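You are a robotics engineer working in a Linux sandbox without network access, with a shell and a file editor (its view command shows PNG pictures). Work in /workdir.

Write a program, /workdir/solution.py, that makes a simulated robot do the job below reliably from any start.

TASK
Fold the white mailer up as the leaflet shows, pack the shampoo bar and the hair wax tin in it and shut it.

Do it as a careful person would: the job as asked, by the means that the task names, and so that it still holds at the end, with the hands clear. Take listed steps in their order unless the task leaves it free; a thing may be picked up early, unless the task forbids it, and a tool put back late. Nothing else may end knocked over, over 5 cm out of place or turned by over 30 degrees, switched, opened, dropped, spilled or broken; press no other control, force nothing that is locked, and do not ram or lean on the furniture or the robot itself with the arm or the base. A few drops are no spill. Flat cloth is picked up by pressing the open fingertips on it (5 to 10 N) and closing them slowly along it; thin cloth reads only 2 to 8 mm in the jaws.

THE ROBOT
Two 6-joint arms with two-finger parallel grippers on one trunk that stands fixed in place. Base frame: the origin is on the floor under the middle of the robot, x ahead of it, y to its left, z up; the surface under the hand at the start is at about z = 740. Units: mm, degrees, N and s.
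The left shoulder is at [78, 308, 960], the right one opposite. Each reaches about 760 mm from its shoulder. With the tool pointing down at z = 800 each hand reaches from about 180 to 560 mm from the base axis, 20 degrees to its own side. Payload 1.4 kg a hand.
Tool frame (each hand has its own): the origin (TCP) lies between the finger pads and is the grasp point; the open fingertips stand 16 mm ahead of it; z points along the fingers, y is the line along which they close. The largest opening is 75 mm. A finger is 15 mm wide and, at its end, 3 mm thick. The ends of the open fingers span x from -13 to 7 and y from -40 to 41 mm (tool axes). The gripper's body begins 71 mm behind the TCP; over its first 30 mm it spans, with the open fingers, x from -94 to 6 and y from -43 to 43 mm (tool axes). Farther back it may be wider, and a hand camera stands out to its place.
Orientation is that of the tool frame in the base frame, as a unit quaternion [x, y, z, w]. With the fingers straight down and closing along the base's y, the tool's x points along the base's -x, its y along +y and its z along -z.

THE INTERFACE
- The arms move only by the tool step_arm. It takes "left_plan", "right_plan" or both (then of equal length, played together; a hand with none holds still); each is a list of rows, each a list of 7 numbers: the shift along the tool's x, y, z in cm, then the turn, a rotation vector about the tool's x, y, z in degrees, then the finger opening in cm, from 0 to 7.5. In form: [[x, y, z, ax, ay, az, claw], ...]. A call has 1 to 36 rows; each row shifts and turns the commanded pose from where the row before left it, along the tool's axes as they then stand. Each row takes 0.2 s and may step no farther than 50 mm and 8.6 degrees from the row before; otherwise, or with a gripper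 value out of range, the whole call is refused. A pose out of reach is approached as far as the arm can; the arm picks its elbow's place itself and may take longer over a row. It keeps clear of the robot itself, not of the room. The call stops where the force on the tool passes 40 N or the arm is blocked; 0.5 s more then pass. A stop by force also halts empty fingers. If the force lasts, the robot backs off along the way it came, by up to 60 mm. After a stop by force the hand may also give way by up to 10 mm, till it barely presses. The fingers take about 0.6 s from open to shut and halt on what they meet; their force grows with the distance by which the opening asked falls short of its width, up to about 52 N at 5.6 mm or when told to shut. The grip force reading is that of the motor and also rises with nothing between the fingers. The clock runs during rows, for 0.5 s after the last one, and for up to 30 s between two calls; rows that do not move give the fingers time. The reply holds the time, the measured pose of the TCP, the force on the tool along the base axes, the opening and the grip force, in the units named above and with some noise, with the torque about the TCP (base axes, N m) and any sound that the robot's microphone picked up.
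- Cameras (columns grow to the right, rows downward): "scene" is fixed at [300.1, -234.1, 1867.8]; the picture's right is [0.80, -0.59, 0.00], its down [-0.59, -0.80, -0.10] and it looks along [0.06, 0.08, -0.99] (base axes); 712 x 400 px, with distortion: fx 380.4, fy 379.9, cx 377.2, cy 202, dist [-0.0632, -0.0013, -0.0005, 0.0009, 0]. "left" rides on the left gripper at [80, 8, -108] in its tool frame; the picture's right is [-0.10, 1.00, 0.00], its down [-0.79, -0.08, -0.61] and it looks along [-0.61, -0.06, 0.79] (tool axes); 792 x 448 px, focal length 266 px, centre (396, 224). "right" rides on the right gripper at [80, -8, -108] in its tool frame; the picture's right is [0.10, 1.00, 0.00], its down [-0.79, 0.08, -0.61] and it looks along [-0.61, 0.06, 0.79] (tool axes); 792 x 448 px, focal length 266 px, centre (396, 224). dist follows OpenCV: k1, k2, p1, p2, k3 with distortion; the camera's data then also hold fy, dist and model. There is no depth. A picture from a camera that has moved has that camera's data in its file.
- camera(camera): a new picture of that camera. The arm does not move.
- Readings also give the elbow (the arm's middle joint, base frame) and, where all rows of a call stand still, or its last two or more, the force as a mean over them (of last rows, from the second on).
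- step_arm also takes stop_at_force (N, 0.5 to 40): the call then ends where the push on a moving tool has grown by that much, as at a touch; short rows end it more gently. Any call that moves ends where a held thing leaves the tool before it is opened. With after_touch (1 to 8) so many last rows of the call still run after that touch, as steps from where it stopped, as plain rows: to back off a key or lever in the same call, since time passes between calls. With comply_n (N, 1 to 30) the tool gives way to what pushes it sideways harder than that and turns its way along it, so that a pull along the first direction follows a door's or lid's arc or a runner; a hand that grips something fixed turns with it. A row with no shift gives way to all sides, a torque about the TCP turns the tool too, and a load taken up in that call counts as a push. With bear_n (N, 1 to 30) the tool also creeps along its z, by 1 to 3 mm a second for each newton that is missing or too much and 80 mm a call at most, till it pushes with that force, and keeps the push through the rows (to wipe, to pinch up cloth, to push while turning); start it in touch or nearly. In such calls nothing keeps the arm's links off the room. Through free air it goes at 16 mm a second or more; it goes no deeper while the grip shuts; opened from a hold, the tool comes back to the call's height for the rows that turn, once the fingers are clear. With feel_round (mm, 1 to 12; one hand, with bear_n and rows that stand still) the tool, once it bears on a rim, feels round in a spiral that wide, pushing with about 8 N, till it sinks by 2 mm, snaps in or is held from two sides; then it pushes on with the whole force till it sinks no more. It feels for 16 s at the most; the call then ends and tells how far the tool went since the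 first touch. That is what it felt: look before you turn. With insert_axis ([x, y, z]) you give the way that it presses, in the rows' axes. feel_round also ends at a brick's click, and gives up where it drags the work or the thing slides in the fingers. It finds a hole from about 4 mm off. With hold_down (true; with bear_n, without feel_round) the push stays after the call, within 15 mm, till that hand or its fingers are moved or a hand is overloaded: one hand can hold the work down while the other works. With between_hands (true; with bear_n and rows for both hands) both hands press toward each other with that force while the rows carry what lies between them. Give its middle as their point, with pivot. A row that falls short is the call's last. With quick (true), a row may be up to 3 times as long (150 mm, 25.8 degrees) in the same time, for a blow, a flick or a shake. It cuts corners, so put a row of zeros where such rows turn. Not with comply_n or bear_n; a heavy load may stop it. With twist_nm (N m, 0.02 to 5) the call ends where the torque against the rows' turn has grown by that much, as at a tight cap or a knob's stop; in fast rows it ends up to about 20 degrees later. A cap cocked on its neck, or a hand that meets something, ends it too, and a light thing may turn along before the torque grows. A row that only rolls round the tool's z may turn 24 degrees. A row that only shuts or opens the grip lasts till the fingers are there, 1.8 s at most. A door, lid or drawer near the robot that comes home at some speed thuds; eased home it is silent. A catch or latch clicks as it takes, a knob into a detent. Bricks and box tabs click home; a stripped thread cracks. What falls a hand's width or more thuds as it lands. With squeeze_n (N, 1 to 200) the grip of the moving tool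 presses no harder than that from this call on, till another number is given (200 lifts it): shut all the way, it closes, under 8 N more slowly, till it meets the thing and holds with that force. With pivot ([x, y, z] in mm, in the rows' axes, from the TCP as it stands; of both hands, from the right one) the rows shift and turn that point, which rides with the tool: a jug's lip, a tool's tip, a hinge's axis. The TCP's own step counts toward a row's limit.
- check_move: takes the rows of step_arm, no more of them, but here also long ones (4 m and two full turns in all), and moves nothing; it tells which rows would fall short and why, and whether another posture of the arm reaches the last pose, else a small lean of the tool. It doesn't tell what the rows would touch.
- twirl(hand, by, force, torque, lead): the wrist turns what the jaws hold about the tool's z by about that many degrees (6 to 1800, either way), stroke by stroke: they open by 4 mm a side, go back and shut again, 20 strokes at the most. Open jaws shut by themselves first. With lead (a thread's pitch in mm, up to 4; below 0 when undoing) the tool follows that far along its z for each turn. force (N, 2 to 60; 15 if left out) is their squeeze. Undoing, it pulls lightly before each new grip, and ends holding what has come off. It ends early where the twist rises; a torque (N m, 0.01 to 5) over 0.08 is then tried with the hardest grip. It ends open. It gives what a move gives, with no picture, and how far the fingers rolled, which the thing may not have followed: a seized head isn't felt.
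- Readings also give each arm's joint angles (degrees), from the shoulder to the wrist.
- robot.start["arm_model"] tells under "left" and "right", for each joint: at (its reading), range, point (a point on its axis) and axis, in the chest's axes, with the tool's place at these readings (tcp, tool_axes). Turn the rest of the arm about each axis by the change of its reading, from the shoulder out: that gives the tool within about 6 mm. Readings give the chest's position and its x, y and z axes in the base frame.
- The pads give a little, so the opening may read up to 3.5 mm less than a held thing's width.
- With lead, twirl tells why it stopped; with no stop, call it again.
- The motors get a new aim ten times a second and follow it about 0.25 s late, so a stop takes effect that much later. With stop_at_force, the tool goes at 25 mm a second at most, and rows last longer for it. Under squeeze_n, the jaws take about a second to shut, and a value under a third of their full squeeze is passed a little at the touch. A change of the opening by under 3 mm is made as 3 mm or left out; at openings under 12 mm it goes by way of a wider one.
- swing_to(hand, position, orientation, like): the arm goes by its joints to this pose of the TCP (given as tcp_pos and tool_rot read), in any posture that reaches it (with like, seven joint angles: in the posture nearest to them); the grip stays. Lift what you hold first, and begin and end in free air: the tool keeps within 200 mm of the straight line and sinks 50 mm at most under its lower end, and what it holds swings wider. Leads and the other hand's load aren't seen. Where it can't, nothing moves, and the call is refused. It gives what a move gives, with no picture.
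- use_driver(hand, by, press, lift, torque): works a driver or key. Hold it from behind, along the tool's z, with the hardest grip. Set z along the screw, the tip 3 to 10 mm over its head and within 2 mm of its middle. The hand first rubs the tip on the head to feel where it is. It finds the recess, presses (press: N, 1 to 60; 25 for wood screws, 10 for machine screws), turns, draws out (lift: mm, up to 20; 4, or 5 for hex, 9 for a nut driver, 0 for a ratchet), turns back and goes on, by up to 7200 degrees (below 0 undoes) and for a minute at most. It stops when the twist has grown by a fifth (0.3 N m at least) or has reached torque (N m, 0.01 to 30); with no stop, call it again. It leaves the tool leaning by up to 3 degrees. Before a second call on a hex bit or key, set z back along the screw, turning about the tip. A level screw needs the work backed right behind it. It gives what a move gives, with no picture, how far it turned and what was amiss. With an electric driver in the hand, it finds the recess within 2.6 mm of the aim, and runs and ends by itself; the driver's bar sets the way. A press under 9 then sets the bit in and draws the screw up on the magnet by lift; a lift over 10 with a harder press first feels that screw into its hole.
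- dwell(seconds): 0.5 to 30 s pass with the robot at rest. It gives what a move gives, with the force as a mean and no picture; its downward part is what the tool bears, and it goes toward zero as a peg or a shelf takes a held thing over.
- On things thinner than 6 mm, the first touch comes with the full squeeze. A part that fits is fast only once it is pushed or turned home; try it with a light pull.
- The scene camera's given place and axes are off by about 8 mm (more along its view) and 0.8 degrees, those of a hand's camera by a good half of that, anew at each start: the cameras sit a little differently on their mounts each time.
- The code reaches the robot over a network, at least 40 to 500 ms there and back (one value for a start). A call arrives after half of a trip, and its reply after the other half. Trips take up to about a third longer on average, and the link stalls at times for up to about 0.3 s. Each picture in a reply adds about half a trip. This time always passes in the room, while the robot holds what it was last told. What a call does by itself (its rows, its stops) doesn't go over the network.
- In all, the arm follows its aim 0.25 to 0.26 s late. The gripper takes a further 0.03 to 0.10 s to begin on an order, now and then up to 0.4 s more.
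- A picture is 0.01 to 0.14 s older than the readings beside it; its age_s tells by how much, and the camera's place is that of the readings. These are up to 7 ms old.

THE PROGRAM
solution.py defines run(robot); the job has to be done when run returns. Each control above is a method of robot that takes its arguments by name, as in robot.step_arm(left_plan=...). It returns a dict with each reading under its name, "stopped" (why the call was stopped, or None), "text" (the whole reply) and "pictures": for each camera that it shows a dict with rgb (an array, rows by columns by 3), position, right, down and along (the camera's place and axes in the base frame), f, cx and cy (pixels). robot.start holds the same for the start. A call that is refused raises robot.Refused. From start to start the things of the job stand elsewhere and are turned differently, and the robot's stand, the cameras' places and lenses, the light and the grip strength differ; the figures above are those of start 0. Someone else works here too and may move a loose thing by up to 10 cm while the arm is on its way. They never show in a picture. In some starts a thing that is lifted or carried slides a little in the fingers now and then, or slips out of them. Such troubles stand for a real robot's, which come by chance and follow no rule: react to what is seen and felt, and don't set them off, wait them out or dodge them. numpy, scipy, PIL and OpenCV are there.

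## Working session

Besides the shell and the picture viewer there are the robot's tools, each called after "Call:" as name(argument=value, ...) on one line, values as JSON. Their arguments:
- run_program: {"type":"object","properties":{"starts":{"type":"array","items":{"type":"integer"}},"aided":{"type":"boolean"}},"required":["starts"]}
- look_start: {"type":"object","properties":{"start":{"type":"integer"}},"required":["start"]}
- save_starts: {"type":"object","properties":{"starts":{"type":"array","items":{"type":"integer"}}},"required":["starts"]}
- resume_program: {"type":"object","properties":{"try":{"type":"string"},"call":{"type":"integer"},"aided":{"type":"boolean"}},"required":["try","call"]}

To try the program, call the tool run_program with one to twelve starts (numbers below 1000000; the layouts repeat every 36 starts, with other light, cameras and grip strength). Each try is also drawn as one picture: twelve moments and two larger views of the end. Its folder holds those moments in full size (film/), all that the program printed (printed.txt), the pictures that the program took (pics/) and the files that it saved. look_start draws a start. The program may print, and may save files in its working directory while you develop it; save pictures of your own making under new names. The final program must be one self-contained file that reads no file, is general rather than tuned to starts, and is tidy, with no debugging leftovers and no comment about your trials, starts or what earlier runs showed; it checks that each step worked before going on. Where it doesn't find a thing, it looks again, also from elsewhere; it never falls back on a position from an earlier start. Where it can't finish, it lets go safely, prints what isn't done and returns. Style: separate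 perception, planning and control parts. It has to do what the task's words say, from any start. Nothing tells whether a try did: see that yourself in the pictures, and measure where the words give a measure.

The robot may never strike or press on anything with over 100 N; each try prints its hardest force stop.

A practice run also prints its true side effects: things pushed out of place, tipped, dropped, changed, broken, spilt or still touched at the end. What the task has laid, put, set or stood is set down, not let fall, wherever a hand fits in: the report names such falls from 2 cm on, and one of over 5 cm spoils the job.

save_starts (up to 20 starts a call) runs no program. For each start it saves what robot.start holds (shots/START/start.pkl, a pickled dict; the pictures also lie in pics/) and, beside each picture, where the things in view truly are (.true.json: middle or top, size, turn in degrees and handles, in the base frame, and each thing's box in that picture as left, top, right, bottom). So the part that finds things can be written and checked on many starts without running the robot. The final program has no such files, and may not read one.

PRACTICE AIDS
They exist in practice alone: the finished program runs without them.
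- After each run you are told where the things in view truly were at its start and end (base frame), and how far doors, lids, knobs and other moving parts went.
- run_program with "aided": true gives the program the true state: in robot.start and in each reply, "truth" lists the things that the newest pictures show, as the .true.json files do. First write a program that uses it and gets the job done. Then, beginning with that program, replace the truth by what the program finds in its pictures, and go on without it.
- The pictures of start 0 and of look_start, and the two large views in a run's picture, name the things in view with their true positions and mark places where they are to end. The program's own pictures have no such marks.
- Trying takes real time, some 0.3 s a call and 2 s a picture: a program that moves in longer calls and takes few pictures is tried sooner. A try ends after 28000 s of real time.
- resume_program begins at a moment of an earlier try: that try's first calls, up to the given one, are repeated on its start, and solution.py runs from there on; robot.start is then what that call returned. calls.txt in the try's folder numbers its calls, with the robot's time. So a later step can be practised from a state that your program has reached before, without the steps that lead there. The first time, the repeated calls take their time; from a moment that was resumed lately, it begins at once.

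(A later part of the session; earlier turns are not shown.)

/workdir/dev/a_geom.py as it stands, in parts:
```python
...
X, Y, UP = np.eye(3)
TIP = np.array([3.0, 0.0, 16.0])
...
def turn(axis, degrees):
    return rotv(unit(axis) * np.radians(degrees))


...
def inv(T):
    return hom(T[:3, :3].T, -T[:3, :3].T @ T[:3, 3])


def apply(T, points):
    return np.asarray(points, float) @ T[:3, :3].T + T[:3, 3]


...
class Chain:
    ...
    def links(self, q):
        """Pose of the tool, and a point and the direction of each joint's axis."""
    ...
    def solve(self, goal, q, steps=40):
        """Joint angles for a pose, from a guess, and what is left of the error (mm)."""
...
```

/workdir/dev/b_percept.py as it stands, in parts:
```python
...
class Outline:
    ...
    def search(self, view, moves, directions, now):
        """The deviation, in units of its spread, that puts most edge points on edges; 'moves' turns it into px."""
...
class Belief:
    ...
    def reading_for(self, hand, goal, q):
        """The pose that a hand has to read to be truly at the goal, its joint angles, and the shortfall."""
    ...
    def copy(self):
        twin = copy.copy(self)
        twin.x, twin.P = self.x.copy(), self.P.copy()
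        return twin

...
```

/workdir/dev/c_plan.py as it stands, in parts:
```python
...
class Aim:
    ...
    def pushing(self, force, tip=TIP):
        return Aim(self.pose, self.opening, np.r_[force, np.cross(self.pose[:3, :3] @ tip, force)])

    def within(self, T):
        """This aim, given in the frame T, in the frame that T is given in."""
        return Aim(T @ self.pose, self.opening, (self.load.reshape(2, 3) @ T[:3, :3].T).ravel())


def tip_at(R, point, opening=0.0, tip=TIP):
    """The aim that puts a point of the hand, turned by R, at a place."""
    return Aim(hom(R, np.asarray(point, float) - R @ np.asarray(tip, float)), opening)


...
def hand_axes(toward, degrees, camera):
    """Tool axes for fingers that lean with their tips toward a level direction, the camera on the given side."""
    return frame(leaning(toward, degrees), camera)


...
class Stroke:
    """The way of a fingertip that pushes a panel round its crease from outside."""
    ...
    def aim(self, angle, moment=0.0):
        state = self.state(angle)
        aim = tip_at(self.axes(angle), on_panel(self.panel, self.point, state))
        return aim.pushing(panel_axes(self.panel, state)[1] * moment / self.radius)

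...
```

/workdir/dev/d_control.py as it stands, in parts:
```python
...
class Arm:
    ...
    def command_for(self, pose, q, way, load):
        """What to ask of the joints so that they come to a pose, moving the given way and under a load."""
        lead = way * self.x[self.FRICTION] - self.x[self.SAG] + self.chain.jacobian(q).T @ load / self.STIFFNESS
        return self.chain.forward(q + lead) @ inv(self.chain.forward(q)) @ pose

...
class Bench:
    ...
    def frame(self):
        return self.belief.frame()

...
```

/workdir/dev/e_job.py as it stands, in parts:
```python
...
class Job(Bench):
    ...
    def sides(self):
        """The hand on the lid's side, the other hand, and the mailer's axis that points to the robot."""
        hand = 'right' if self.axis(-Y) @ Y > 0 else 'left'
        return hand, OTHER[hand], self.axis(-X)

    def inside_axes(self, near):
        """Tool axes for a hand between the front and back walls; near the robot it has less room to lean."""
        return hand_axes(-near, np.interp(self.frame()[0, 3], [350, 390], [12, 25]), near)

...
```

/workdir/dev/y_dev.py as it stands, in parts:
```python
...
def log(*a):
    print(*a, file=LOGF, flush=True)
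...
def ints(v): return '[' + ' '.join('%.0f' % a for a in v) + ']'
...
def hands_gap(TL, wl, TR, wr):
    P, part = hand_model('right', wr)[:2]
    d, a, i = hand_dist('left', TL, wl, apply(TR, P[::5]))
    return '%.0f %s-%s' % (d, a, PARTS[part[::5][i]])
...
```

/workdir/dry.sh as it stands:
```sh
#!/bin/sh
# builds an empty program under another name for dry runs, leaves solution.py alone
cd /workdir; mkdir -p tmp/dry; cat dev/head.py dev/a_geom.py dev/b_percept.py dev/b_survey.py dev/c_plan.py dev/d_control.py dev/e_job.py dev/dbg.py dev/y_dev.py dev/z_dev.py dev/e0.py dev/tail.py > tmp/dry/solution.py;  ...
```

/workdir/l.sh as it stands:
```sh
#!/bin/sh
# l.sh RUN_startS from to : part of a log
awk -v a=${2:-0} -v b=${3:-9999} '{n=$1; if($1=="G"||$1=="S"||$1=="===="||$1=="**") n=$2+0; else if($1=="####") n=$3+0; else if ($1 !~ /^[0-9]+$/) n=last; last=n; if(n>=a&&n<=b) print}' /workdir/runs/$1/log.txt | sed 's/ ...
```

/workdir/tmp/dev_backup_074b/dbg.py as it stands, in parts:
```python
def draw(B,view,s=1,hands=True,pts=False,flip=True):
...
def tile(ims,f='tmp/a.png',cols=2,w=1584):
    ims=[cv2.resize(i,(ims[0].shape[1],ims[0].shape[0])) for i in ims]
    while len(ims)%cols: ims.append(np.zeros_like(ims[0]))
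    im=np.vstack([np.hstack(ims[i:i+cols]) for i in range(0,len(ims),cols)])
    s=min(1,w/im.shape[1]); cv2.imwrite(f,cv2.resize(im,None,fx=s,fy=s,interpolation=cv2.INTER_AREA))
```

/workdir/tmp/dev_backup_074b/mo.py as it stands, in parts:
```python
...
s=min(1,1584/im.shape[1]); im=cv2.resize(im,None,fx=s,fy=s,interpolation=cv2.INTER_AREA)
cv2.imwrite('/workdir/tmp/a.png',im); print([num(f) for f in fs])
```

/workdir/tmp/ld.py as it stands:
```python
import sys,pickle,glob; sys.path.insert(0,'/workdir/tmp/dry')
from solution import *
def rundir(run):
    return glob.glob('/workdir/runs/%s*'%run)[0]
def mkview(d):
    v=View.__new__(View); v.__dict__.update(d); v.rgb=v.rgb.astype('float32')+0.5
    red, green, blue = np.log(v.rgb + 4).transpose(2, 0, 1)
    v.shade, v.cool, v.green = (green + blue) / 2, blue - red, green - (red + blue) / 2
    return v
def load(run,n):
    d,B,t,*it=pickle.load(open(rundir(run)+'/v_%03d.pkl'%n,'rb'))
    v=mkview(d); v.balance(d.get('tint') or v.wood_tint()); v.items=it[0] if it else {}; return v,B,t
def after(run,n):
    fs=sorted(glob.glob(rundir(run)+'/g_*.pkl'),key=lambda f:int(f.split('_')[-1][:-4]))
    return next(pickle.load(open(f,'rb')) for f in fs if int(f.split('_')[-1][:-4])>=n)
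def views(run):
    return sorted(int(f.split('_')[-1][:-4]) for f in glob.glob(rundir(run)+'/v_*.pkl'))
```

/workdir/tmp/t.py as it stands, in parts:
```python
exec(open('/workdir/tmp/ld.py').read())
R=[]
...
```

```bash
cd /workdir && ./l.sh 075_start0 76 125 | cut -c1-140 | grep -v "bend:"
```

```text
  G 76-76 calibrate:1410 r 0.92/199 0.1s B[403 0 -180] err[-2.1 -0.4 0.1] 
77 t102 calibrate:1409 r[39 56 61] d[0 0 1] F[5 3 0] w75
  G 78-78 calibrate:1410 r 0.97/168 0.1s B[403 0 -180] err[-2.2 -0.1 0.1] 
79 t105 calibrate:1411 r[74 343 178] d[1 3 -2] F[0 0 0] w75
==== 79 t105 raise the back wall
80 t109 hold:1310 l[-2 -23 14] d[-2 2 -1] F[-3 1 -1] w15
  G 81-81 hold:1310 l 0.97/111 0.1s B[402 -2 -180] err[-2.6 -1.0 0.3] 
82 t110 hold:1310 l[4 -25 12] d[4 0 -3] F[-1 0 -3] w0
83 t111 hold:1310 l[-1 -25 15] d[-1 0 0] F[1 0 -1] w0
84 t115 hold:1311 l[3 -28 -3] d[3 -3 -6] F[2 0 21] w0
85 t118 prise:1530 r[-2 235 18] d[-2 -4 2] F[4 1 2] w72
  G 86-86 prise:1530 r 0.91/115 0.1s B[401 -2 -180] err[-3.8 -0.8 0.5] 
87 t119 prise:1530 r[0 237 16] d[0 -2 0] F[0 0 0] w72
88 t120 prise:1530 r[1 238 17] d[1 -1 0] F[-7 0 -3] w72
89 t123 prise:1531 r[1 230 4] d[1 -1 0] F[2 4 2] w69
90 t130 prise:1541 r[-2 167 115] d[-2 -18 -6] F[4 2 -1] w69 | lid=7
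91 t134 prise:1542 r[0 250 26] d[0 -1 2] F[-2 -1 -2] w69
  G 92-92 prise:1543 r 0.91/118 0.1s B[402 -3 -180] err[-3.4 -2.4 0.3] 
93 t137 get_under:1550 r[3 280 8] d[3 0 0] F[3 -1 2] w0
  G 94-94 get_under:1550 r 0.89/149 0.1s B[402 -3 -180] err[-3.3 -2.1 0.3] 
95 t138 get_under:1550 r[2 278 7] d[2 -2 -1] F[3 -2 1] w0
96 t140 get_under:1550 r[-3 280 8] d[-3 0 1] F[3 0 -1] w0
97 t140 get_under:1550 r[-2 280 8] d[-2 1 0] F[-2 1 0] w0
98 t142 get_under:1550 r[-2 279 8] d[-2 0 0] F[-2 2 -2] w0
99 t144 get_under:1551 r[-1 258 2] d[-1 1 0] F[-1 1 -1] w0
101 t154 raise_back:1590 r[1 -12 198] d[1 -3 0] F[3 1 0] w0
102 t156 raise_back:1591 r[0 111 197] d[0 0 -2] F[1 -1 1] w0
103 t160 raise_back:1592 r[0 70 49] d[0 2 1] F[-1 1 2] w0
106 t173 set_upright:1558 r[0 77 45] d[0 0 1] F[5 0 1] w0
  G 107-108 set_upright:1559 rs 0.99/245 1.6s B[402 -2 -180] err[-2.8 -1.4 0.1] beL=-4/0 beR=-5/0
#### TROUBLE 108 Trouble('the back wall does not stand')
109 t179 withdraw:1272 l[2 -27 4] d[-1 2 6] F[-1 0 2] w0
110 t180 withdraw:1272 l[1 -23 10] d[-2 5 13] F[1 0 3] w16
111 t182 withdraw:1272 l[6 -73 36] d[3 2 2] F[-2 1 0] w16 | box[404 0 742 -180 0]
112 t184 withdraw:1272 l[4 -78 137] d[2 1 -2] F[-1 1 -1] w16
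113 t186 withdraw:1272 l[1 -88 248] d[1 -1 -2] F[1 -1 -1] w16
114 t188 withdraw:1275 l[71 -341 269] d[0 2 -1] F[-4 0 3] w75
115 t190 withdraw:1275 l[71 -343 181] d[-1 0 1] F[-1 1 1] w75
116 t191 withdraw:1272 r[0 78 44] d[0 0 0] F[2 0 1] w0
117 t192 withdraw:1272 r[0 78 44] d[0 0 0] F[2 0 1] w16
118 t194 withdraw:1272 r[-1 127 81] d[0 1 1] F[1 -1 -1] w16
119 t196 withdraw:1272 r[-2 129 172] d[-1 0 2] F[-1 0 -1] w16
120 t198 withdraw:1272 r[-4 138 251] d[-1 0 1] F[0 1 -2] w16
121 t200 withdraw:1275 r[70 336 271] d[-3 -2 1] F[-2 0 2] w75
122 t201 withdraw:1275 r[73 337 182] d[0 -1 2] F[0 0 3] w75
  G 123-125 attempt:1925 slr 0.99/710 0.3s B[400 0 -180] err[-4.1 -0.4 0.3] 
```

```bash
cd /workdir && cat > tmp/vw.py <<'EOF'
exec(open('/workdir/tmp/ld.py').read())
# vw.py RUN n n n : pictures with the belief after the glance; n+ shows edge points; n- raw
ims=[]
for a in sys.argv[2:]:
    n=int(a.rstrip('+-b')); v,B,t=load(sys.argv[1],n)
    if not a.endswith('b'):
        try: B=after(sys.argv[1],n)[0]
        except StopIteration: pass
    if a.endswith('-'):
        im=np.clip(v.rgb[:,:,::-1],0,255).astype('uint8'); im=im[::-1,::-1].copy() if v.name!='scene' else im
    else: im=draw(B,v,pts=a.endswith('+'))
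    cv2.putText(im,'%d %s'%(n,v.name),(5,18),0,0.6,(255,0,255),2); ims.append(im)
tile(ims,'/workdir/tmp/a.png',cols=2 if len(ims)>1 else 1)
EOF
./dry.sh tmp/vw.py 075_start0 92 94 107 108; ./l.sh 075_start0 126 190 | cut -c1-140 | grep -v "bend:\|withdraw" | head -30
```

```text
126 t206 hold:1310 l[-2 -27 15] d[-2 -2 0] F[4 -2 3] w27 | box[404 -2 741 -180 0]
  G 127-127 hold:1310 l 0.97/124 0.1s B[401 -3 -180] err[-3.0 -0.8 0.2] 
128 t207 hold:1310 l[1 -25 13] d[1 0 -2] F[-1 -1 2] w0
129 t208 hold:1310 l[2 -26 15] d[2 -1 0] F[1 0 0] w0
130 t209 hold:1310 l[-2 -24 16] d[-2 1 1] F[0 -1 0] w0
131 t210 hold:1310 l[2 -25 14] d[2 0 -1] F[4 -1 1] w0
132 t214 hold:1311 l[4 -28 -2] d[4 -3 -5] F[0 0 21] w0
133 t217 get_under:1550 r[1 282 8] d[1 2 0] F[-1 1 0] w0
  G 134-134 get_under:1550 r 0.89/130 0.1s B[401 -3 -180] err[-3.6 -1.0 0.2] 
135 t218 get_under:1550 r[0 279 7] d[0 0 0] F[3 -1 1] w0
136 t220 get_under:1551 r[-1 258 2] d[-1 0 0] F[-4 1 0] w0
138 t231 raise_back:1590 r[1 -12 199] d[1 -3 1] F[-5 1 0] w0
139 t233 raise_back:1591 r[1 112 196] d[1 1 -3] F[9 -2 -1] w0
140 t237 raise_back:1592 r[-1 69 50] d[-1 0 1] F[-2 2 3] w0
143 t250 set_upright:1558 r[-1 77 45] d[-1 -1 1] F[4 0 0] w0
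  G 144-145 set_upright:1559 rs 1.00/245 1.6s B[402 -3 -180] err[-2.8 -0.5 0.1] beL=-4/0 beR=-5/0
#### TROUBLE 145 Trouble('the back wall does not stand')
  G 160-162 attempt:1925 slr 0.98/708 0.3s B[401 -2 -180] err[-4.2 -1.2 0.0] 
163 t282 hold:1310 l[-3 -25 16] d[-3 0 1] F[1 -1 3] w27
  G 164-164 hold:1310 l 0.98/127 0.1s B[401 -4 180] err[-3.8 -2.2 -0.1] 
165 t284 hold:1310 l[0 -25 14] d[0 0 -1] F[-4 0 -3] w0 | back=3
166 t285 hold:1310 l[1 -26 15] d[1 -1 0] F[1 0 0] w0
167 t286 hold:1310 l[0 -25 15] d[0 0 0] F[1 -1 -1] w0
168 t290 hold:1311 l[2 -29 -3] d[2 -4 -6] F[0 0 22] w0
169 t292 get_under:1550 r[-2 281 9] d[-2 2 1] F[-1 -1 1] w0
  G 170-170 get_under:1550 r 0.92/127 0.1s B[401 -4 -180] err[-3.9 -0.7 0.2] 
171 t294 get_under:1550 r[-1 279 9] d[-1 0 1] F[-2 2 0] w0
172 t295 get_under:1550 r[1 279 6] d[1 -1 -1] F[3 -2 1] w0
173 t296 get_under:1550 r[1 278 6] d[1 -1 -1] F[-1 1 -1] w0
174 t297 get_under:1550 r[1 279 8] d[1 -1 0] F[-3 2 -3] w0
```

View /workdir/tmp/a.png

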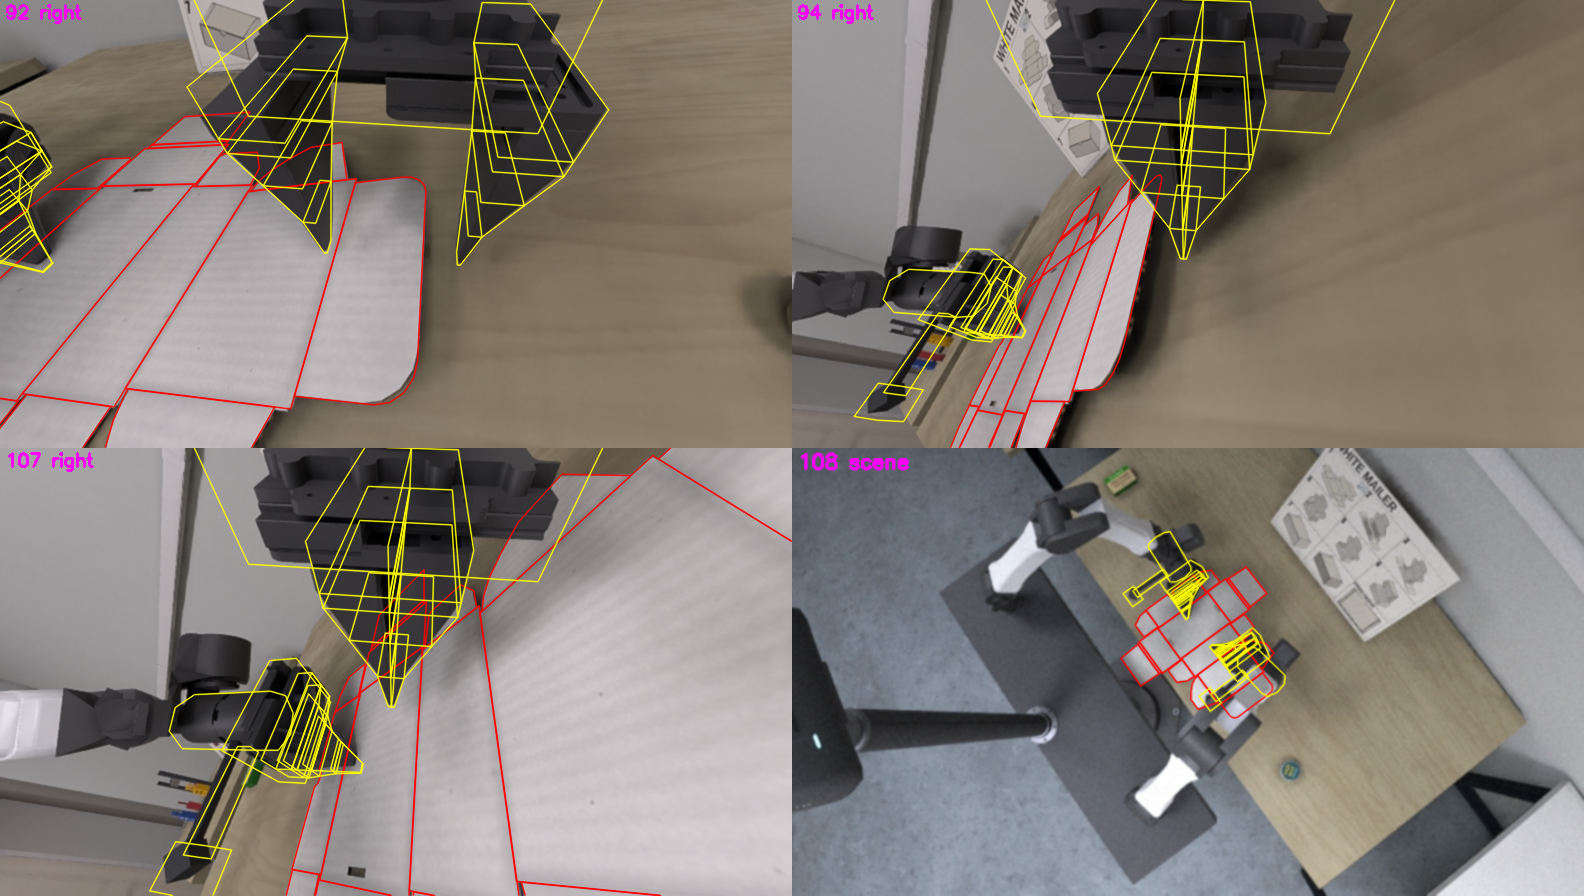

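```bash
cd /workdir && t() { n=$(grep -m${3:-1} "#### TROUBLE" runs/$1/log.txt | tail -1 | awk '{print $3}'); echo "--- $1"; ./l.sh $1 $((n-$2)) $n | grep -v "look_out\|withdraw" | cut -c1-150; }; t 075_start1 16; t 075_start15 9; t 075_start15 36 2
```

```text
--- 075_start1
277 t480 fold_ear:1683 r[86 120 106] d[-39 49 90] F[0 -3 1] w0
  G 278-278 fold_ear:1683 r 0.83/65 0.1s B[456 46 -84] err[2.6 2.3 0.4] outerL=119/90
279 t481 fold_ear:1683 r[87 121 106] d[-38 50 91] F[0 -15 2] w0
280 t482 fold_ear:1683 r[88 122 105] d[-37 51 90] F[0 -1 1] w0
281 t483 fold_ear:1683 r[88 122 105] d[-37 51 90] F[0 -2 0] w0
282 t484 fold_ear:1683 r[88 122 105] d[-37 51 90] F[0 -2 0] w0
283 t486 fold_ear:1684 r[65 121 104] d[-39 50 94] F[0 -2 1] w0
284 t486 fold_ear:1684 r[67 122 104] d[-38 50 94] F[1 0 0] w0
285 t488 fold_ear:1684 r[67 121 104] d[-38 50 93] F[0 2 0] w0
286 t488 fold_ear:1684 r[67 121 104] d[-38 50 93] F[0 1 1] w0
287 t491 fold_ear:1685 r[52 75 101] d[-40 49 90] F[1 4 -1] w0 | wingR=4 lid=8
288 t494 bend:1326 r[29 99 114] d[-27 61 103] F[4 -1 1] w0 | box[457 48 742 -81 0] wingR=40
290 t504 fold_ear:1688 r[41 77 103] d[-37 53 93] F[0 -3 1] w0 | wingR=30
291 t506 fold_ear:1690 r[103 75 100] d[-35 51 79] F[-1 2 -2] w0 | wingR=19
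  G 292-293 fold_ear:1691 rs FAILED 6.7s B[456 46 -84] err[-1.4 -0.7 -2.6] wingR=-1/19 outerL=119/90 beR=128/-11 back=129/91
#### TROUBLE 293 Trouble('the mailer does not look as it should')
--- 075_start15
  S 45 locate:1428 tin slr [389 -413 0] true [407 -410 749 -80 0]
46 t59 pick:1442 r[143 268 120] d[0 -1 0] F[2 -2 0] w75
  S 47 pick:1443 tin r [389 -414 0] true [407 -410 749 -80 0]
48 t63 pick:1442 r[132 300 57] d[0 3 1] F[-2 2 0] w75
  S 49 pick:1443 tin r [390 -413 0] true [407 -410 749 -80 0]
50 t65 pick:1453 r[121 305 33] d[-1 2 1] F[1 -1 1] w75
51 t66 pick:1453 r[122 303 32] d[-1 0 0] F[-1 1 0] w75
52 t67 pick:1454 r[112 310 5] d[0 0 0] F[2 -2 2] w75
53 t69 pick:1455 r[110 313 5] d[-2 3 0] F[-3 4 -1] w57
#### TROUBLE 53 Trouble('the thing is not between the fingers')
--- 075_start15
192 t304 bend:1334 l[23 -54 39] d[3 -40 14] F[4 -6 4] w0 | box[371 -14 741 179 0]
193 t305 bend:1334 l[24 -56 34] d[4 -42 9] F[-2 -4 2] w0 | front=82
194 t306 bend:1334 l[26 -58 28] d[6 -44 3] F[0 -4 2] w0 | front=77
195 t307 bend:1334 l[28 -61 21] d[8 -46 -5] F[-1 -4 4] w0 | front=66
196 t308 bend:1334 l[32 -61 15] d[12 -47 -11] F[-2 -1 0] w0 | front=60
198 t318 set_upright:1558 l[36 -63 35] d[16 12 -4] F[1 -1 -5] w0 | front=71
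  G 199-200 set_upright:1559 ls 0.89/253 0.2s B[358 -18 179] err[-13.1 -4.1 -0.4] 
201 t320 bend:1326 l[36 -67 35] d[16 -52 10] F[0 -1 -3] w0
202 t321 bend:1334 l[36 -67 35] d[16 -52 9] F[-6 -2 -7] w0
203 t322 bend:1334 l[36 -67 34] d[16 -52 9] F[1 -2 -1] w0
204 t323 bend:1334 l[37 -68 32] d[17 -53 6] F[-1 -3 0] w0
205 t324 bend:1334 l[38 -69 28] d[18 -54 3] F[2 -5 4] w0 | front=65
207 t339 set_upright:1558 l[40 -69 40] d[20 6 2] F[1 -1 -3] w0 | front=72
  G 208-209 set_upright:1559 ls 0.85/259 0.2s B[358 -18 178] err[-13.4 -4.1 -0.6] front=85/72
210 t341 raise_front:1632 l[31 -107 86] d[11 18 17] F[0 1 -2] w0 | front=44
211 t345 let_go:1315 r[20 20 10] d[1 0 -5] F[-1 1 -1] w0
212 t350 let_go:1316 r[19 139 237] d[-1 -1 -1] F[-1 -2 0] w0
213 t352 raise_front:1634 l[36 -342 194] d[-1 16 14] F[3 1 -3] w75 r[19 322 177] d[0 -1 -3] F[3 -1 -1] w75
  G 214-216 raise_front:1635 slr 0.73/662 0.3s B[358 -17 179] err[-12.5 -2.8 -0.3] front=85/44 feL=-4/0
==== 216 t352 turn the mailer
217 t358 face_front:1649 r[31 -58 84] d[-1 1 0] F[0 -1 2] w31
  G 218-218 face_front:1649 r 0.98/96 0.1s B[359 -17 178] err[-11.7 -2.7 -0.6] front=85/44 feL=-4/0
219 t360 face_front:1649 r[32 -58 82] d[0 1 -1] F[2 2 0] w31
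220 t361 face_front:1650 r[20 -56 39] d[0 -1 -1] F[1 0 0] w31
221 t363 face_front:1651 r[21 -56 38] d[1 0 -2] F[3 2 1] w0
222 t368 face_front:1654 r[17 5 40] d[0 1 1] F[3 2 1] w0 | box[383 -42 742 -156 0] back=71
223 t370 release:1321 r[22 -57 39] d[2 -1 -1] F[-1 2 0] w30
224 t372 release:1322 r[36 -61 107] d[1 1 0] F[4 -5 -1] w30
225 t375 face_front:1658 r[339 -65 179] d[0 2 -1] F[0 -1 -1] w75 | box[381 -46 741 -154 0]
  G 226-228 face_front:1659 slr FAILED 11.0s B[398 0 -90] err[16.7 45.5 63.9] back=83/72 feL=-4/0 front=64/44
#### TROUBLE 228 Trouble('the mailer does not look as it should')
```

```bash
cd /workdir && ./l.sh 075_start1 244 277 | grep -v "look_out\|withdraw" | cut -c1-150; grep -n "short\|stopp\|clear of" runs/075_start1/texts.txt | head -5 | cut -c1-400; echo; ./l.sh 075_start15 168 191 | cut -c1-150 | grep -v get_under; grep -n "short\|stopp\|clear of" runs/075_start15/texts.txt | head -5 | cut -c1-400
```

```text
244 t403 raise_side:1725 r[48 -52 38] d[-1 2 0] F[-2 4 -1] w3 | box[414 -1 753 -90 7] outerR=7
245 t405 get_under:1550 l[-222 -14 8] d[1 1 1] F[-1 1 0] w0
246 t406 get_under:1550 l[-223 -15 7] d[0 0 -1] F[-2 5 -3] w0
247 t408 get_under:1551 l[-192 -14 3] d[1 1 1] F[-2 1 -1] w0
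248 t412 raise_side:1727 r[48 -56 28] d[4 -2 -5] F[0 -1 21] w3 | box[415 -3 742 -90 0] innerL=3 topL=3 outerR=1 outerL=6
  G 249-249 raise_side:1729 l 0.88/232 0.1s B[416 -3 -90] err[0.6 0.4 0.3] 
250 t418 raise_side:1730 l[-78 -16 115] d[2 -1 3] F[0 0 0] w0 | innerL=7 topL=7 outerL=88
251 t421 roll_over:1754 l[-67 -1 57] d[1 -1 -1] F[-7 0 4] w62 | topL=49 innerL=13
253 t428 roll_over:1755 l[-71 0 31] d[3 0 0] F[-5 1 -3] w21 | innerL=62 topL=98
253 t428 roll_over:1755 l[-71 0 31] d[3 0 0] F[-5 1 -3] w21
254 t432 roll_over:1758 l[-74 1 33] d[0 1 0] F[-6 -4 -1] w13 | box[415 -5 742 -91 1] innerL=98 topL=74 feL=89
255 t435 roll_over:1758 l[-75 1 35] d[3 1 2] F[1 4 -2] w11 | innerL=110 topL=67
256 t436 roll_over:1763 l[-78 0 33] d[2 0 1] F[-2 0 0] w10 | topL=71
   ** 257 heard: click
257 t439 roll_over:1764 l[-80 -6 20] d[0 -6 -12] F[1 2 7] w10 | innerL=99 topL=81
258 t442 release:1321 l[-78 -3 27] d[2 -3 -5] F[0 0 -1] w30
259 t444 release:1322 l[-79 -37 127] d[1 0 1] F[0 0 -2] w30
260 t448 release:1321 r[2 -11 91] d[-39 41 58] F[0 2 -1] w30 | box[455 46 742 -83 0]
261 t450 release:1322 r[38 -22 171] d[-23 30 58] F[0 0 -2] w30
262 t453 fold_side:1797 l[-344 -86 177] d[-1 -2 -3] F[0 -1 -1] w75 r[319 -58 172] d[-18 29 -8] F[0 -3 -1] w75
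  G 263-265 fold_side:1798 slr 0.81/744 3.5s B[457 47 -84] err[2.0 1.0 -1.0] outerL=119/90
==== 265 t453 fold the right wall
266 t460 take_front:1669 l[-62 -53 69] d[1 -1 1] F[0 0 2] w30
  G 267-268 take_front:1669 l 0.76/355 5.0s B[455 46 -83] err[-0.1 -0.1 0.0] outerL=120/90
269 t467 take_front:1669 l[-64 -53 69] d[-1 0 0] F[1 2 -1] w30
270 t468 take_front:1670 l[-45 -54 33] d[-1 -2 0] F[-1 -2 1] w30
271 t469 take_front:1670 l[-45 -53 32] d[-1 -1 -1] F[-1 -2 1] w30
272 t470 take_front:1670 l[-45 -52 33] d[-1 0 0] F[-2 -2 -1] w30
273 t472 take_front:1671 l[-43 -52 33] d[1 0 0] F[-1 -1 -1] w3 | back=89
274 t476 take_front:1672 l[-47 -53 29] d[-3 -2 -4] F[1 2 20] w3 | box[453 44 742 -84 0]
  G 275-276 fold_side:1781 rs 0.88/369 0.2s B[455 46 -84] err[2.5 1.9 0.3] outerL=119/90
277 t480 fold_ear:1683 r[86 120 106] d[-39 49 90] F[0 -3 1] w0
3764:stopped in row 20 (left hand): the held thing left the tool; the commanded pose is now the measured one

==== 169 t261 raise the front wall
170 t267 raise_front:1612 r[1 53 190] d[1 -1 -3] F[-2 -3 3] w30
171 t268 raise_front:1612 r[-1 53 196] d[-1 -1 4] F[-4 -6 2] w30
172 t269 raise_front:1612 r[0 56 191] d[0 1 -1] F[0 0 2] w30
173 t271 raise_front:1613 r[1 55 189] d[1 1 -4] F[2 2 0] w3
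174 t272 raise_front:1614 l[18 -140 27] d[-2 0 2] F[-1 1 0] w0
  G 175-175 raise_front:1614 l 0.86/146 0.1s B[356 0 179] err[-12.5 -2.6 -1.0] 
176 t274 raise_front:1614 l[19 -141 27] d[-1 -1 2] F[0 0 0] w0
177 t277 raise_front:1616 r[2 150 165] d[2 -1 0] F[-5 0 3] w3 | box[371 -4 755 180 15] back=71
181 t285 raise_front:1619 r[0 57 190] d[0 2 -3] F[-3 -2 2] w3 | box[371 -12 746 180 4] tuck=-2 back=91
182 t287 raise_front:1620 r[0 56 190] d[0 2 -3] F[0 1 -1] w29 | back=88
  G 183-184 raise_front:1625 ls 0.88/263 0.2s B[358 -13 178] err[-13.3 -0.6 -1.6] front=13/1 back=81/88
185 t292 hold:1310 r[19 24 18] d[-1 2 3] F[0 1 0] w0 | back=84
  G 186-186 hold:1310 r 0.72/78 0.1s B[359 -16 179] err[-12.4 -3.6 -0.1] front=12/1
187 t293 hold:1310 r[19 22 16] d[-1 0 1] F[-1 -1 0] w0
188 t298 hold:1311 r[26 25 -2] d[6 3 -5] F[-1 -1 24] w0 | box[371 -12 741 179 0] front=10
  G 189-189 raise_front:1628 l 0.88/77 0.1s B[358 -15 178] err[-12.8 -3.3 -0.6] 
190 t300 raise_front:1629 l[23 -65 46] d[3 4 4] F[-1 -5 -5] w0 | front=72
191 t303 bend:1326 l[22 -55 43] d[2 -41 17] F[0 -5 2] w0 | front=85
2803:left hand out of reach, approached as far as the arm can: row 8 (row 8: the arm would meet the other arm; short by 6.0 mm and 2.0 degrees)
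2952:left hand out of reach, approached as far as the arm can: row 7 (row 7: the arm would meet the other arm; short by 8.0 mm and 1.0 degrees)
2978:left hand out of reach, approached as far as the arm can: row 1 (row 1: the arm would meet the other arm; short by 10.0 mm and 1.0 degrees)
3106:left hand out of reach, approached as far as the arm can: row 5 (row 5: the arm would meet the other arm; short by 6.0 mm and 1.0 degrees)
3468:left hand out of reach, approached as far as the arm can: row 2 (row 2: joint 4 at its end (1 is at the shoulder); short by 12.0 mm and 2.0 degrees)
```

```bash
cd /workdir && grep -n "stopped in row 20" -B19 -A1 runs/075_start1/texts.txt | grep "step_arm\|right_tcp\|right_force\|stopped"; grep -n "stopped in row 20" -A24 runs/075_start1/texts.txt | grep "step_arm\|right_tcp\|right_force";  grep -n "stopped in row 20" -B42 runs/075_start1/texts.txt | grep "step_arm\|right_tcp\|right_force" | head -3; grep -h "out of reach\|stopped in" runs/075_start{13,18,26}/texts.txt | cut -c1-200; t() { n=$(grep -m${3:-1} "#### TROUBLE" runs/$1/log.txt | tail -1 | awk '{print $3}'); echo "--- $1"; ./l.sh $1 $((n-$2)) $n | grep -v "look_out\|withdraw" | cut -c1-150; }; t 075_start13 8; t 075_start18 3; t 075_start18 26 2
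```

```text
3753-right_tcp_pos: [359.6, -45.8, 791.2]
3755-right_force: [1.5, 1.1, 1.9]
3764:stopped in row 20 (left hand): the held thing left the tool; the commanded pose is now the measured one
3765-253 step_arm {'left_plan': 4} 
3765-253 step_arm {'left_plan': 4} 
3775-right_tcp_pos: [359.4, -46.2, 791.2]
3777-right_force: [-0.3, -0.7, 2.3]
3786-254 step_arm {'left_plan': 14, 'squeeze_n': 18} 
3722-251 step_arm {'left_plan': 15} 
3732-right_tcp_pos: [354.8, -49.4, 786.6]
3734-right_force: [-0.1, 0.3, 20.8]
left hand out of reach, approached as far as the arm can: row 9 (row 9: the arm would meet the other arm; short by 6.0 mm and 1.0 degrees)
left hand out of reach, approached as far as the arm can: row 6 (row 6: the arm would meet the other arm; short by 6.0 mm and 1.0 degrees)
left hand out of reach, approached as far as the arm can: row 1 (row 1: the arm would meet the other arm; short by 11.0 mm and 1.0 degrees)
left hand out of reach, approached as far as the arm can: row 4 (row 4: the arm would meet the other arm; short by 4.0 mm and 1.0 degrees)
left hand out of reach, approached as far as the arm can: row 1 (row 1: the arm would meet the other arm; short by 14.0 mm and 1.0 degrees)
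left hand out of reach, approached as far as the arm can: row 2 (row 2: the arm would meet the other arm; short by 4.0 mm and 1.0 degrees)
left hand out of reach, approached as far as the arm can: row 9 (row 9: the arm would meet the other arm; short by 5.0 mm and 1.0 degrees)
left hand out of reach, approached as far as the arm can: row 6 (row 6: the arm would meet the other arm; short by 6.0 mm and 1.0 degrees)
left hand out of reach, approached as far as the arm can: row 1 (row 1: the arm would meet the other arm; short by 20.0 mm and 3.0 degrees)
left hand out of reach, approached as far as the arm can: row 10 (row 10: the arm would meet the other arm; short by 5.0 mm and 1.0 degrees)
left hand out of reach, approached as far as the arm can: row 7 (row 7: the arm would meet the other arm; short by 6.0 mm and 1.0 degrees)
left hand out of reach, approached as far as the arm can: row 3 (row 3: joint 4 at its end (1 is at the shoulder); short by 3.0 mm and 0.0 degrees)
stopped in row 20 (left hand): the held thing left the tool; the commanded pose is now the measured one
left hand out of reach, approached as far as the arm can: row 3 (row 3: joint 4 at its end (1 is at the shoulder); short by 5.0 mm and 1.0 degrees)
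left hand out of reach, approached as far as the arm can: row 3 (row 3: joint 4 at its end (1 is at the shoulder); short by 13.0 mm and 2.0 degrees)
--- 075_start13
154 t308 bend:1334 l[34 -62 20] d[14 -48 -6] F[-3 -2 -4] w0
155 t310 bend:1334 l[35 -62 18] d[15 -48 -7] F[-3 -3 -2] w0
156 t311 bend:1334 l[35 -62 17] d[15 -48 -8] F[-2 -4 1] w0
157 t312 bend:1334 l[42 -62 11] d[22 -47 -15] F[4 -2 1] w0 | front=62
159 t327 set_upright:1558 l[45 -64 22] d[25 11 -17] F[5 -2 -1] w0 | front=68
  G 160-161 set_upright:1559 ls 0.91/416 0.2s B[417 -21 176] err[-3.8 -4.9 0.2] feL=-6/0
   !! STOP a pose was out of reach
162 t330 bend:1326 l[45 -64 22] d[25 -49 -3] F[1 -1 -4] w0
#### TROUBLE 162 Trouble('a pose was out of reach')
--- 075_start18
  S 49 pick:1443 tin r [352 -277 0] true [348 -280 749 -12 0]
50 t54 pick:1453 r[-402 -53 35] d[-1 1 1] F[-1 0 2] w75
51 t56 pick:1454 r[-400 -58 3] d[-1 2 -2] F[-1 1 0] w75
52 t57 pick:1455 r[-399 -60 3] d[0 0 -2] F[-1 3 2] w56
#### TROUBLE 52 Trouble('the thing is not between the fingers')
--- 075_start18
261 t418 raise_side:1724 l[-238 -14 27] d[0 1 -1] F[-1 1 0] w0
262 t422 raise_side:1725 r[47 -53 40] d[-2 2 1] F[-3 4 1] w3 | box[416 -6 752 -89 5] outerR=3
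263 t424 get_under:1550 l[-222 -15 9] d[2 0 1] F[0 0 0] w0
264 t425 get_under:1550 l[-224 -15 6] d[0 0 -1] F[1 -3 1] w0
265 t426 get_under:1550 l[-224 -15 6] d[0 0 -1] F[0 1 -2] w0
266 t427 get_under:1550 l[-224 -14 7] d[0 1 0] F[-1 2 0] w0
267 t429 get_under:1551 l[-193 -16 1] d[0 -1 0] F[0 2 0] w0
268 t433 raise_side:1727 r[52 -58 30] d[8 -3 -3] F[2 1 23] w3 | box[415 -13 742 -90 0] outerL=4
  G 269-269 raise_side:1729 l 0.87/228 0.1s B[416 -8 -90] err[0.8 4.7 0.5] 
270 t439 raise_side:1730 l[-80 -15 112] d[0 0 1] F[0 2 -1] w0 | innerL=6 topL=7 outerL=87
271 t442 roll_over:1754 l[-66 -2 57] d[2 -2 -1] F[-5 -2 2] w62 | topL=48 innerL=13 outerL=90
273 t449 roll_over:1755 l[-69 -1 31] d[5 -1 0] F[-3 1 -2] w21 | topL=98 innerL=61
273 t449 roll_over:1755 l[-69 -1 31] d[5 -1 0] F[-3 1 -2] w21
274 t452 roll_over:1758 l[-72 1 34] d[2 1 0] F[-4 -3 -1] w14 | box[415 -15 741 -91 0] topL=78 innerL=92 feL=89 beL=90
275 t456 roll_over:1758 l[-74 0 36] d[3 0 3] F[1 2 0] w11 | topL=67 innerL=110
276 t458 roll_over:1763 l[-76 0 35] d[4 0 3] F[-2 -1 1] w10 | topL=70 innerL=108
277 t460 roll_over:1764 l[-79 -6 22] d[1 -6 -10] F[1 1 6] w10
278 t463 roll_over:1763 l[-80 -4 25] d[0 -4 -7] F[1 2 -3] w9 | box[414 -13 742 -90 0]
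   ** 279 heard: click
279 t467 roll_over:1764 l[-84 -13 11] d[-4 -13 -21] F[3 4 12] w9 | innerL=99 topL=81 back=88
280 t472 release:1321 l[-80 -6 24] d[0 -6 -8] F[0 0 -3] w30 | box[412 -10 743 -90 1]
281 t474 release:1322 l[-80 -37 126] d[0 0 0] F[-2 -1 -2] w30
282 t478 release:1321 r[9 -15 87] d[-29 36 54] F[-1 -1 -1] w30 | box[451 30 741 -90 0] outerR=0
283 t480 release:1322 r[42 -24 170] d[-17 28 57] F[0 0 0] w30
284 t483 fold_side:1797 l[-350 -83 177] d[-1 0 -3] F[0 -2 -1] w75 r[320 -63 181] d[-11 26 1] F[-1 -2 0] w75
  G 285-287 fold_side:1798 slr 0.90/581 2.9s B[451 32 -90] err[0.4 1.9 -0.2] outerL=79/90
#### TROUBLE 287 Trouble('the left wall is not locked')
```

```bash
cd /workdir && cat > tmp/g1.py <<'EOF'
exec(open('/workdir/tmp/ld.py').read())
import re
def seg(P, a, b):
    d = b - a; u = np.clip((P - a) @ d / (d @ d), 0, 1)
    return np.linalg.norm(P - a - u[:, None] * d, axis=1)
def ss(a,b,c,d): return seg(a+np.linspace(0,1,30)[:,None]*(b-a),c,d).min()
for run in ('075_start26','075_start15','075_start13','075_start1/','075_start18'):
    run=run.rstrip('/'); D='/workdir/runs/'+run
    L=open(D+'/log.txt').read()
    n=int(re.search(r'==== (\d+) \S+ raise the front',L)[1]); job,_=pickle.load(open(D+'/ck_%d.pkl'%n,'rb'))
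    g=int(re.search(r'G (\d+)-\d+ raise_front:1628',L)[1]); B=pickle.load(open(D+'/g_%03d.pkl'%g,'rb'))[0]
    job.belief.x=B.x; rig=job.rig; holder,pusher,near=job.sides(); x=20*near[0]; M=job.frame()
    stroke = Stroke('front', 44, x, lambda angle: hand_axes(Y, np.interp(angle, [90, 130], [48, 57]), near), {})
    def cmd(h,aim):
        a=aim.within(M); pose,q,_=B.reading_for(h,a.pose,rig.arms[h].q); c=rig.arms[h].command_for(pose,q,np.zeros(6),a.load)
        return c,rig.chains[h].solve(c,q)[0]
    R=turn(X,8)@job.inside_axes(near)
    Th,qh=cmd(holder,tip_at(R,[x,22,3]).pushing(-24*UP))
    print(run,pusher,ints(M[:2,3]),'holder cmd',ints(apply(inv(M)@Th,TIP)))
    for ang,mom in ((110,150),(125,150),(135,150),(143,150),(151,150),(151,350),(151,600)):
        Tp,qp=cmd(pusher,stroke.aim(ang,mom)); Ph=rig.chains[holder].links(qh)[1]; Pp=rig.chains[pusher].links(qp)[1]
        ch=np.vstack([Ph[2:],Th[:3,3]]); cp=np.vstack([Pp[2:],Tp[:3,3]])
        TT={holder:Th,pusher:Tp}
        print('  ',ang,mom,'gap',hands_gap(TT['left'],0,TT['right'],0),'tcp %.0f'%np.linalg.norm(Th[:3,3]-Tp[:3,3]),'axis',[ '%.0f'%ss(apply(Th,[0,0,-z]),apply(Th,[0,0,-150]),apply(Tp,[0,0,-z]),apply(Tp,[0,0,-150])) for z in (30,70)], 'wrist',[ '%.0f'%ss(apply(Th,[-44,0,-z]),apply(Th,[-44,0,-190]),apply(Tp,[-44,0,-z]),apply(Tp,[-44,0,-190])) for z in (70,100,140)],'links',['%.0f'%ss(ch[i],ch[i+1],cp[i],cp[i+1]) for i in range(3)])
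EOF
./dry.sh tmp/g1.py; python3 -c "
import pickle;s=pickle.load(open('/workdir/shots/26/start.pkl','rb'));print(s['arm_model']['left'].keys(), s['arm_model'].keys())"
```

```text
075_start26 left [384 -21] holder cmd [79 53 -44]
   110 150 gap 14 f0-body tcp 147 axis ['140', '165'] wrist ['160', '180', '206'] links ['224', '194', '161']
   125 150 gap 9 f0-body tcp 136 axis ['134', '160'] wrist ['156', '176', '203'] links ['220', '187', '159']
   135 150 gap 10 f0-body tcp 129 axis ['131', '157'] wrist ['152', '173', '200'] links ['218', '182', '157']
   143 150 gap 13 f0-body tcp 124 axis ['128', '154'] wrist ['150', '170', '197'] links ['215', '178', '156']
   151 150 gap 16 f0-body tcp 119 axis ['126', '152'] wrist ['148', '168', '195'] links ['213', '175', '155']
   151 350 gap 26 f1-body tcp 112 axis ['124', '150'] wrist ['145', '165', '193'] links ['210', '171', '155']
   151 600 gap 33 body-body tcp 107 axis ['122', '148'] wrist ['143', '163', '190'] links ['207', '166', '155']
075_start15 left [358 -15] holder cmd [54 43 -48]
   110 150 gap 9 f0-body tcp 129 axis ['103', '128'] wrist ['127', '146', '172'] links ['197', '163', '131']
   125 150 gap 2 f0-body tcp 117 axis ['97', '123'] wrist ['122', '142', '169'] links ['194', '156', '127']
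   135 150 gap -0 f0-body tcp 109 axis ['94', '119'] wrist ['119', '139', '166'] links ['192', '150', '124']
   143 150 gap -1 f0-body tcp 103 axis ['91', '117'] wrist ['116', '136', '164'] links ['189', '146', '121']
   151 150 gap 1 f0-body tcp 97 axis ['89', '115'] wrist ['114', '134', '161'] links ['187', '142', '120']
   151 350 gap 10 f0-body tcp 89 axis ['89', '114'] wrist ['114', '134', '160'] links ['186', '138', '121']
   151 600 gap 22 f0-body tcp 83 axis ['90', '115'] wrist ['115', '134', '159'] links ['185', '134', '123']
075_start13 left [418 -19] holder cmd [72 58 -59]
   110 150 gap 13 f0-body tcp 151 axis ['126', '150'] wrist ['144', '163', '188'] links ['206', '186', '146']
   125 150 gap 8 f0-body tcp 139 axis ['120', '145'] wrist ['140', '159', '185'] links ['201', '178', '141']
   135 150 gap 5 f0-body tcp 131 axis ['117', '142'] wrist ['137', '157', '183'] links ['198', '173', '138']
   143 150 gap 4 f0-body tcp 126 axis ['115', '140'] wrist ['135', '154', '180'] links ['194', '168', '136']
   151 150 gap 4 f0-body tcp 120 axis ['113', '138'] wrist ['133', '152', '178'] links ['192', '164', '134']
   151 350 gap 14 f0-body tcp 111 axis ['111', '135'] wrist ['131', '149', '175'] links ['188', '157', '132']
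   151 600 gap 27 f0-body tcp 102 axis ['108', '133'] wrist ['128', '146', '171'] links ['184', '150', '131']
075_start1 right [416 18] holder cmd [-83 62 -55]
   110 150 gap 25 body-f0 tcp 156 axis ['133', '157'] wrist ['155', '174', '200'] links ['221', '195', '159']
   125 150 gap 19 body-f0 tcp 145 axis ['128', '153'] wrist ['151', '171', '197'] links ['216', '188', '155']
   135 150 gap 16 body-f0 tcp 137 axis ['124', '150'] wrist ['148', '168', '195'] links ['213', '183', '152']
   143 150 gap 15 body-f0 tcp 131 axis ['122', '147'] wrist ['146', '165', '192'] links ['210', '178', '149']
   151 150 gap 14 body-f0 tcp 126 axis ['120', '145'] wrist ['144', '163', '190'] links ['208', '175', '147']
   151 350 gap 21 body-f0 tcp 118 axis ['118', '143'] wrist ['142', '161', '187'] links ['205', '169', '146']
   151 600 gap 35 body-f0 tcp 110 axis ['117', '142'] wrist ['141', '159', '184'] links ['202', '164', '146']
075_start18 right [409 18] holder cmd [-75 59 -54]
   110 150 gap 25 body-f0 tcp 153 axis ['133', '158'] wrist ['156', '175', '201'] links ['217', '196', '158']
   125 150 gap 20 body-f0 tcp 142 axis ['128', '153'] wrist ['152', '172', '199'] links ['213', '189', '154']
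   135 150 gap 17 body-f0 tcp 134 axis ['125', '150'] wrist ['149', '169', '196'] links ['209', '183', '151']
   143 150 gap 16 body-f0 tcp 128 axis ['122', '148'] wrist ['147', '167', '193'] links ['206', '179', '149']
   151 150 gap 15 body-f0 tcp 123 axis ['120', '146'] wrist ['145', '165', '191'] links ['203', '175', '147']
   151 350 gap 24 body-f0 tcp 115 axis ['118', '143'] wrist ['143', '162', '188'] links ['199', '169', '146']
   151 600 gap 37 body-f0 tcp 107 axis ['116', '141'] wrist ['140', '159', '184'] links ['195', '162', '145']
dict_keys(['at', 'range', 'point', 'axis', 'slides', 'tcp', 'tool_axes']) dict_keys(['left', 'right'])
```

```bash
cd /workdir && cat > tmp/g2.py <<'EOF'
s=open('/workdir/tmp/g1.py').read()
s=s[:s.index("    R=turn(X,8)")]+'''
    row=[]
    for tilt,y,F,rad,dx in ((8,22,24,44,0),(8,22,20,44,0),(8,27,24,44,0),(8,22,24,39,0),(8,26,21,42,0),(8,22,24,44,-15),(8,22,24,44,15),(8,26,20,41,-8)):
        R=turn(X,tilt)@job.inside_axes(near)
        Th,qh=cmd(holder,tip_at(R,[x,y,3]).pushing(-F*UP)); st=Stroke('front',rad,x+dx*near[0],stroke.axes,{})
        G=[]
        for ang in range(95,152,8):
            TT={holder:Th,pusher:cmd(pusher,st.aim(ang,150))[0]}; G.append(float(hands_gap(TT['left'],0,TT['right'],0).split()[0]))
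        row.append(min(G))
    print(run,row)
'''
exec(s)
EOF
./dry.sh tmp/g2.py; for s in 1 18 26; do grep -A14 "raise_front:1628" runs/075_start$s/log.txt | cut -c1-120 | head -9; done
```

```text
075_start26 [8.0, 10.0, 13.0, 13.0, 15.0, 11.0, 9.0, 16.0]
075_start15 [-1.0, -1.0, 2.0, 4.0, 3.0, -0.0, -1.0, 4.0]
075_start13 [4.0, 4.0, 8.0, 9.0, 9.0, 3.0, 5.0, 9.0]
075_start1 [14.0, 12.0, 19.0, 19.0, 19.0, 13.0, 15.0, 19.0]
075_start18 [15.0, 14.0, 20.0, 21.0, 20.0, 15.0, 16.0, 21.0]
  G 165-165 raise_front:1628 r 0.93/99 0.1s B[416 18 2] err[1.7 1.8 0.6]  | 
166 t258 raise_front:1629 r[-22 -65 47] d[-2 4 6] F[-0 -4 -1] w0 | front=75
167 t262 bend:1326 r[-18 -23 27] d[2 -9 1] F[-4 -8 4] w0 | front=137 feL=-4 feR=-4
168 t263 bend:1334 r[-19 -23 26] d[1 -8 0] F[-3 -9 9] w0 | feL=-8 feR=-8
169 t263 bend:1334 r[-19 -22 24] d[1 -8 -1] F[-3 -8 10] w0 | front=140 feL=-11 feR=-11
170 t264 bend:1334 r[-19 -21 24] d[1 -7 -2] F[2 -7 9] w0 | feL=-14 feR=-14
171 t265 bend:1334 r[-19 -21 23] d[1 -7 -2] F[3 -8 8] w0 | 
172 t266 bend:1334 r[-19 -22 23] d[1 -7 -3] F[-0 -9 11] w0 | 
173 t267 bend:1334 r[-19 -21 22] d[1 -7 -3] F[-1 -9 10] w0 | front=143 feL=-17 feR=-17
  G 183-183 raise_front:1628 r 0.76/93 0.1s B[409 18 6] err[1.1 5.1 0.6] back=78/83 feR=5/0 | 
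184 t274 raise_front:1629 r[-26 -64 41] d[-6 5 -1] F[4 -4 -4] w0 | front=71
185 t277 bend:1326 r[-19 -24 26] d[1 -9 0] F[-1 -7 6] w0 | front=136 feL=-3 feR=-3
186 t278 bend:1334 r[-19 -23 25] d[1 -9 -0] F[-1 -8 7] w0 | 
187 t279 bend:1334 r[-20 -22 23] d[0 -8 -2] F[-7 -8 10] w0 | front=139 feL=-9 feR=-9
188 t280 bend:1334 r[-19 -22 23] d[1 -8 -2] F[1 -9 6] w0 | 
189 t281 bend:1334 r[-20 -22 23] d[0 -8 -3] F[-4 -8 9] w0 | feL=-12 feR=-12
190 t282 bend:1334 r[-19 -22 22] d[1 -7 -3] F[1 -7 10] w0 | 
191 t282 bend:1334 r[-19 -22 22] d[1 -7 -4] F[-3 -8 9] w0 | 
  G 144-144 raise_front:1628 l 0.90/103 0.1s B[384 -21 -179] err[-8.0 6.6 -0.6] beR=-4/-8 | 
145 t243 raise_front:1629 l[19 -64 48] d[-1 5 6] F[1 -5 -0] w0 | front=75
146 t246 bend:1326 l[23 -25 25] d[3 -11 -1] F[5 -9 7] w0 | front=138 feR=-6 feL=-6
147 t248 bend:1334 l[22 -24 24] d[2 -10 -2] F[5 -11 8] w0 | feR=-11 feL=-11
148 t248 bend:1334 l[22 -24 23] d[2 -9 -3] F[4 -10 9] w0 | front=141
149 t249 bend:1334 l[22 -24 22] d[2 -9 -3] F[2 -9 9] w0 | feR=-15 feL=-15
150 t250 bend:1334 l[22 -24 22] d[2 -9 -4] F[3 -10 10] w0 | 
151 t251 bend:1334 l[22 -23 22] d[2 -9 -4] F[1 -11 12] w0 | feR=-17 feL=-17
152 t252 bend:1334 l[22 -23 21] d[2 -9 -4] F[4 -11 14] w0 | 
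```

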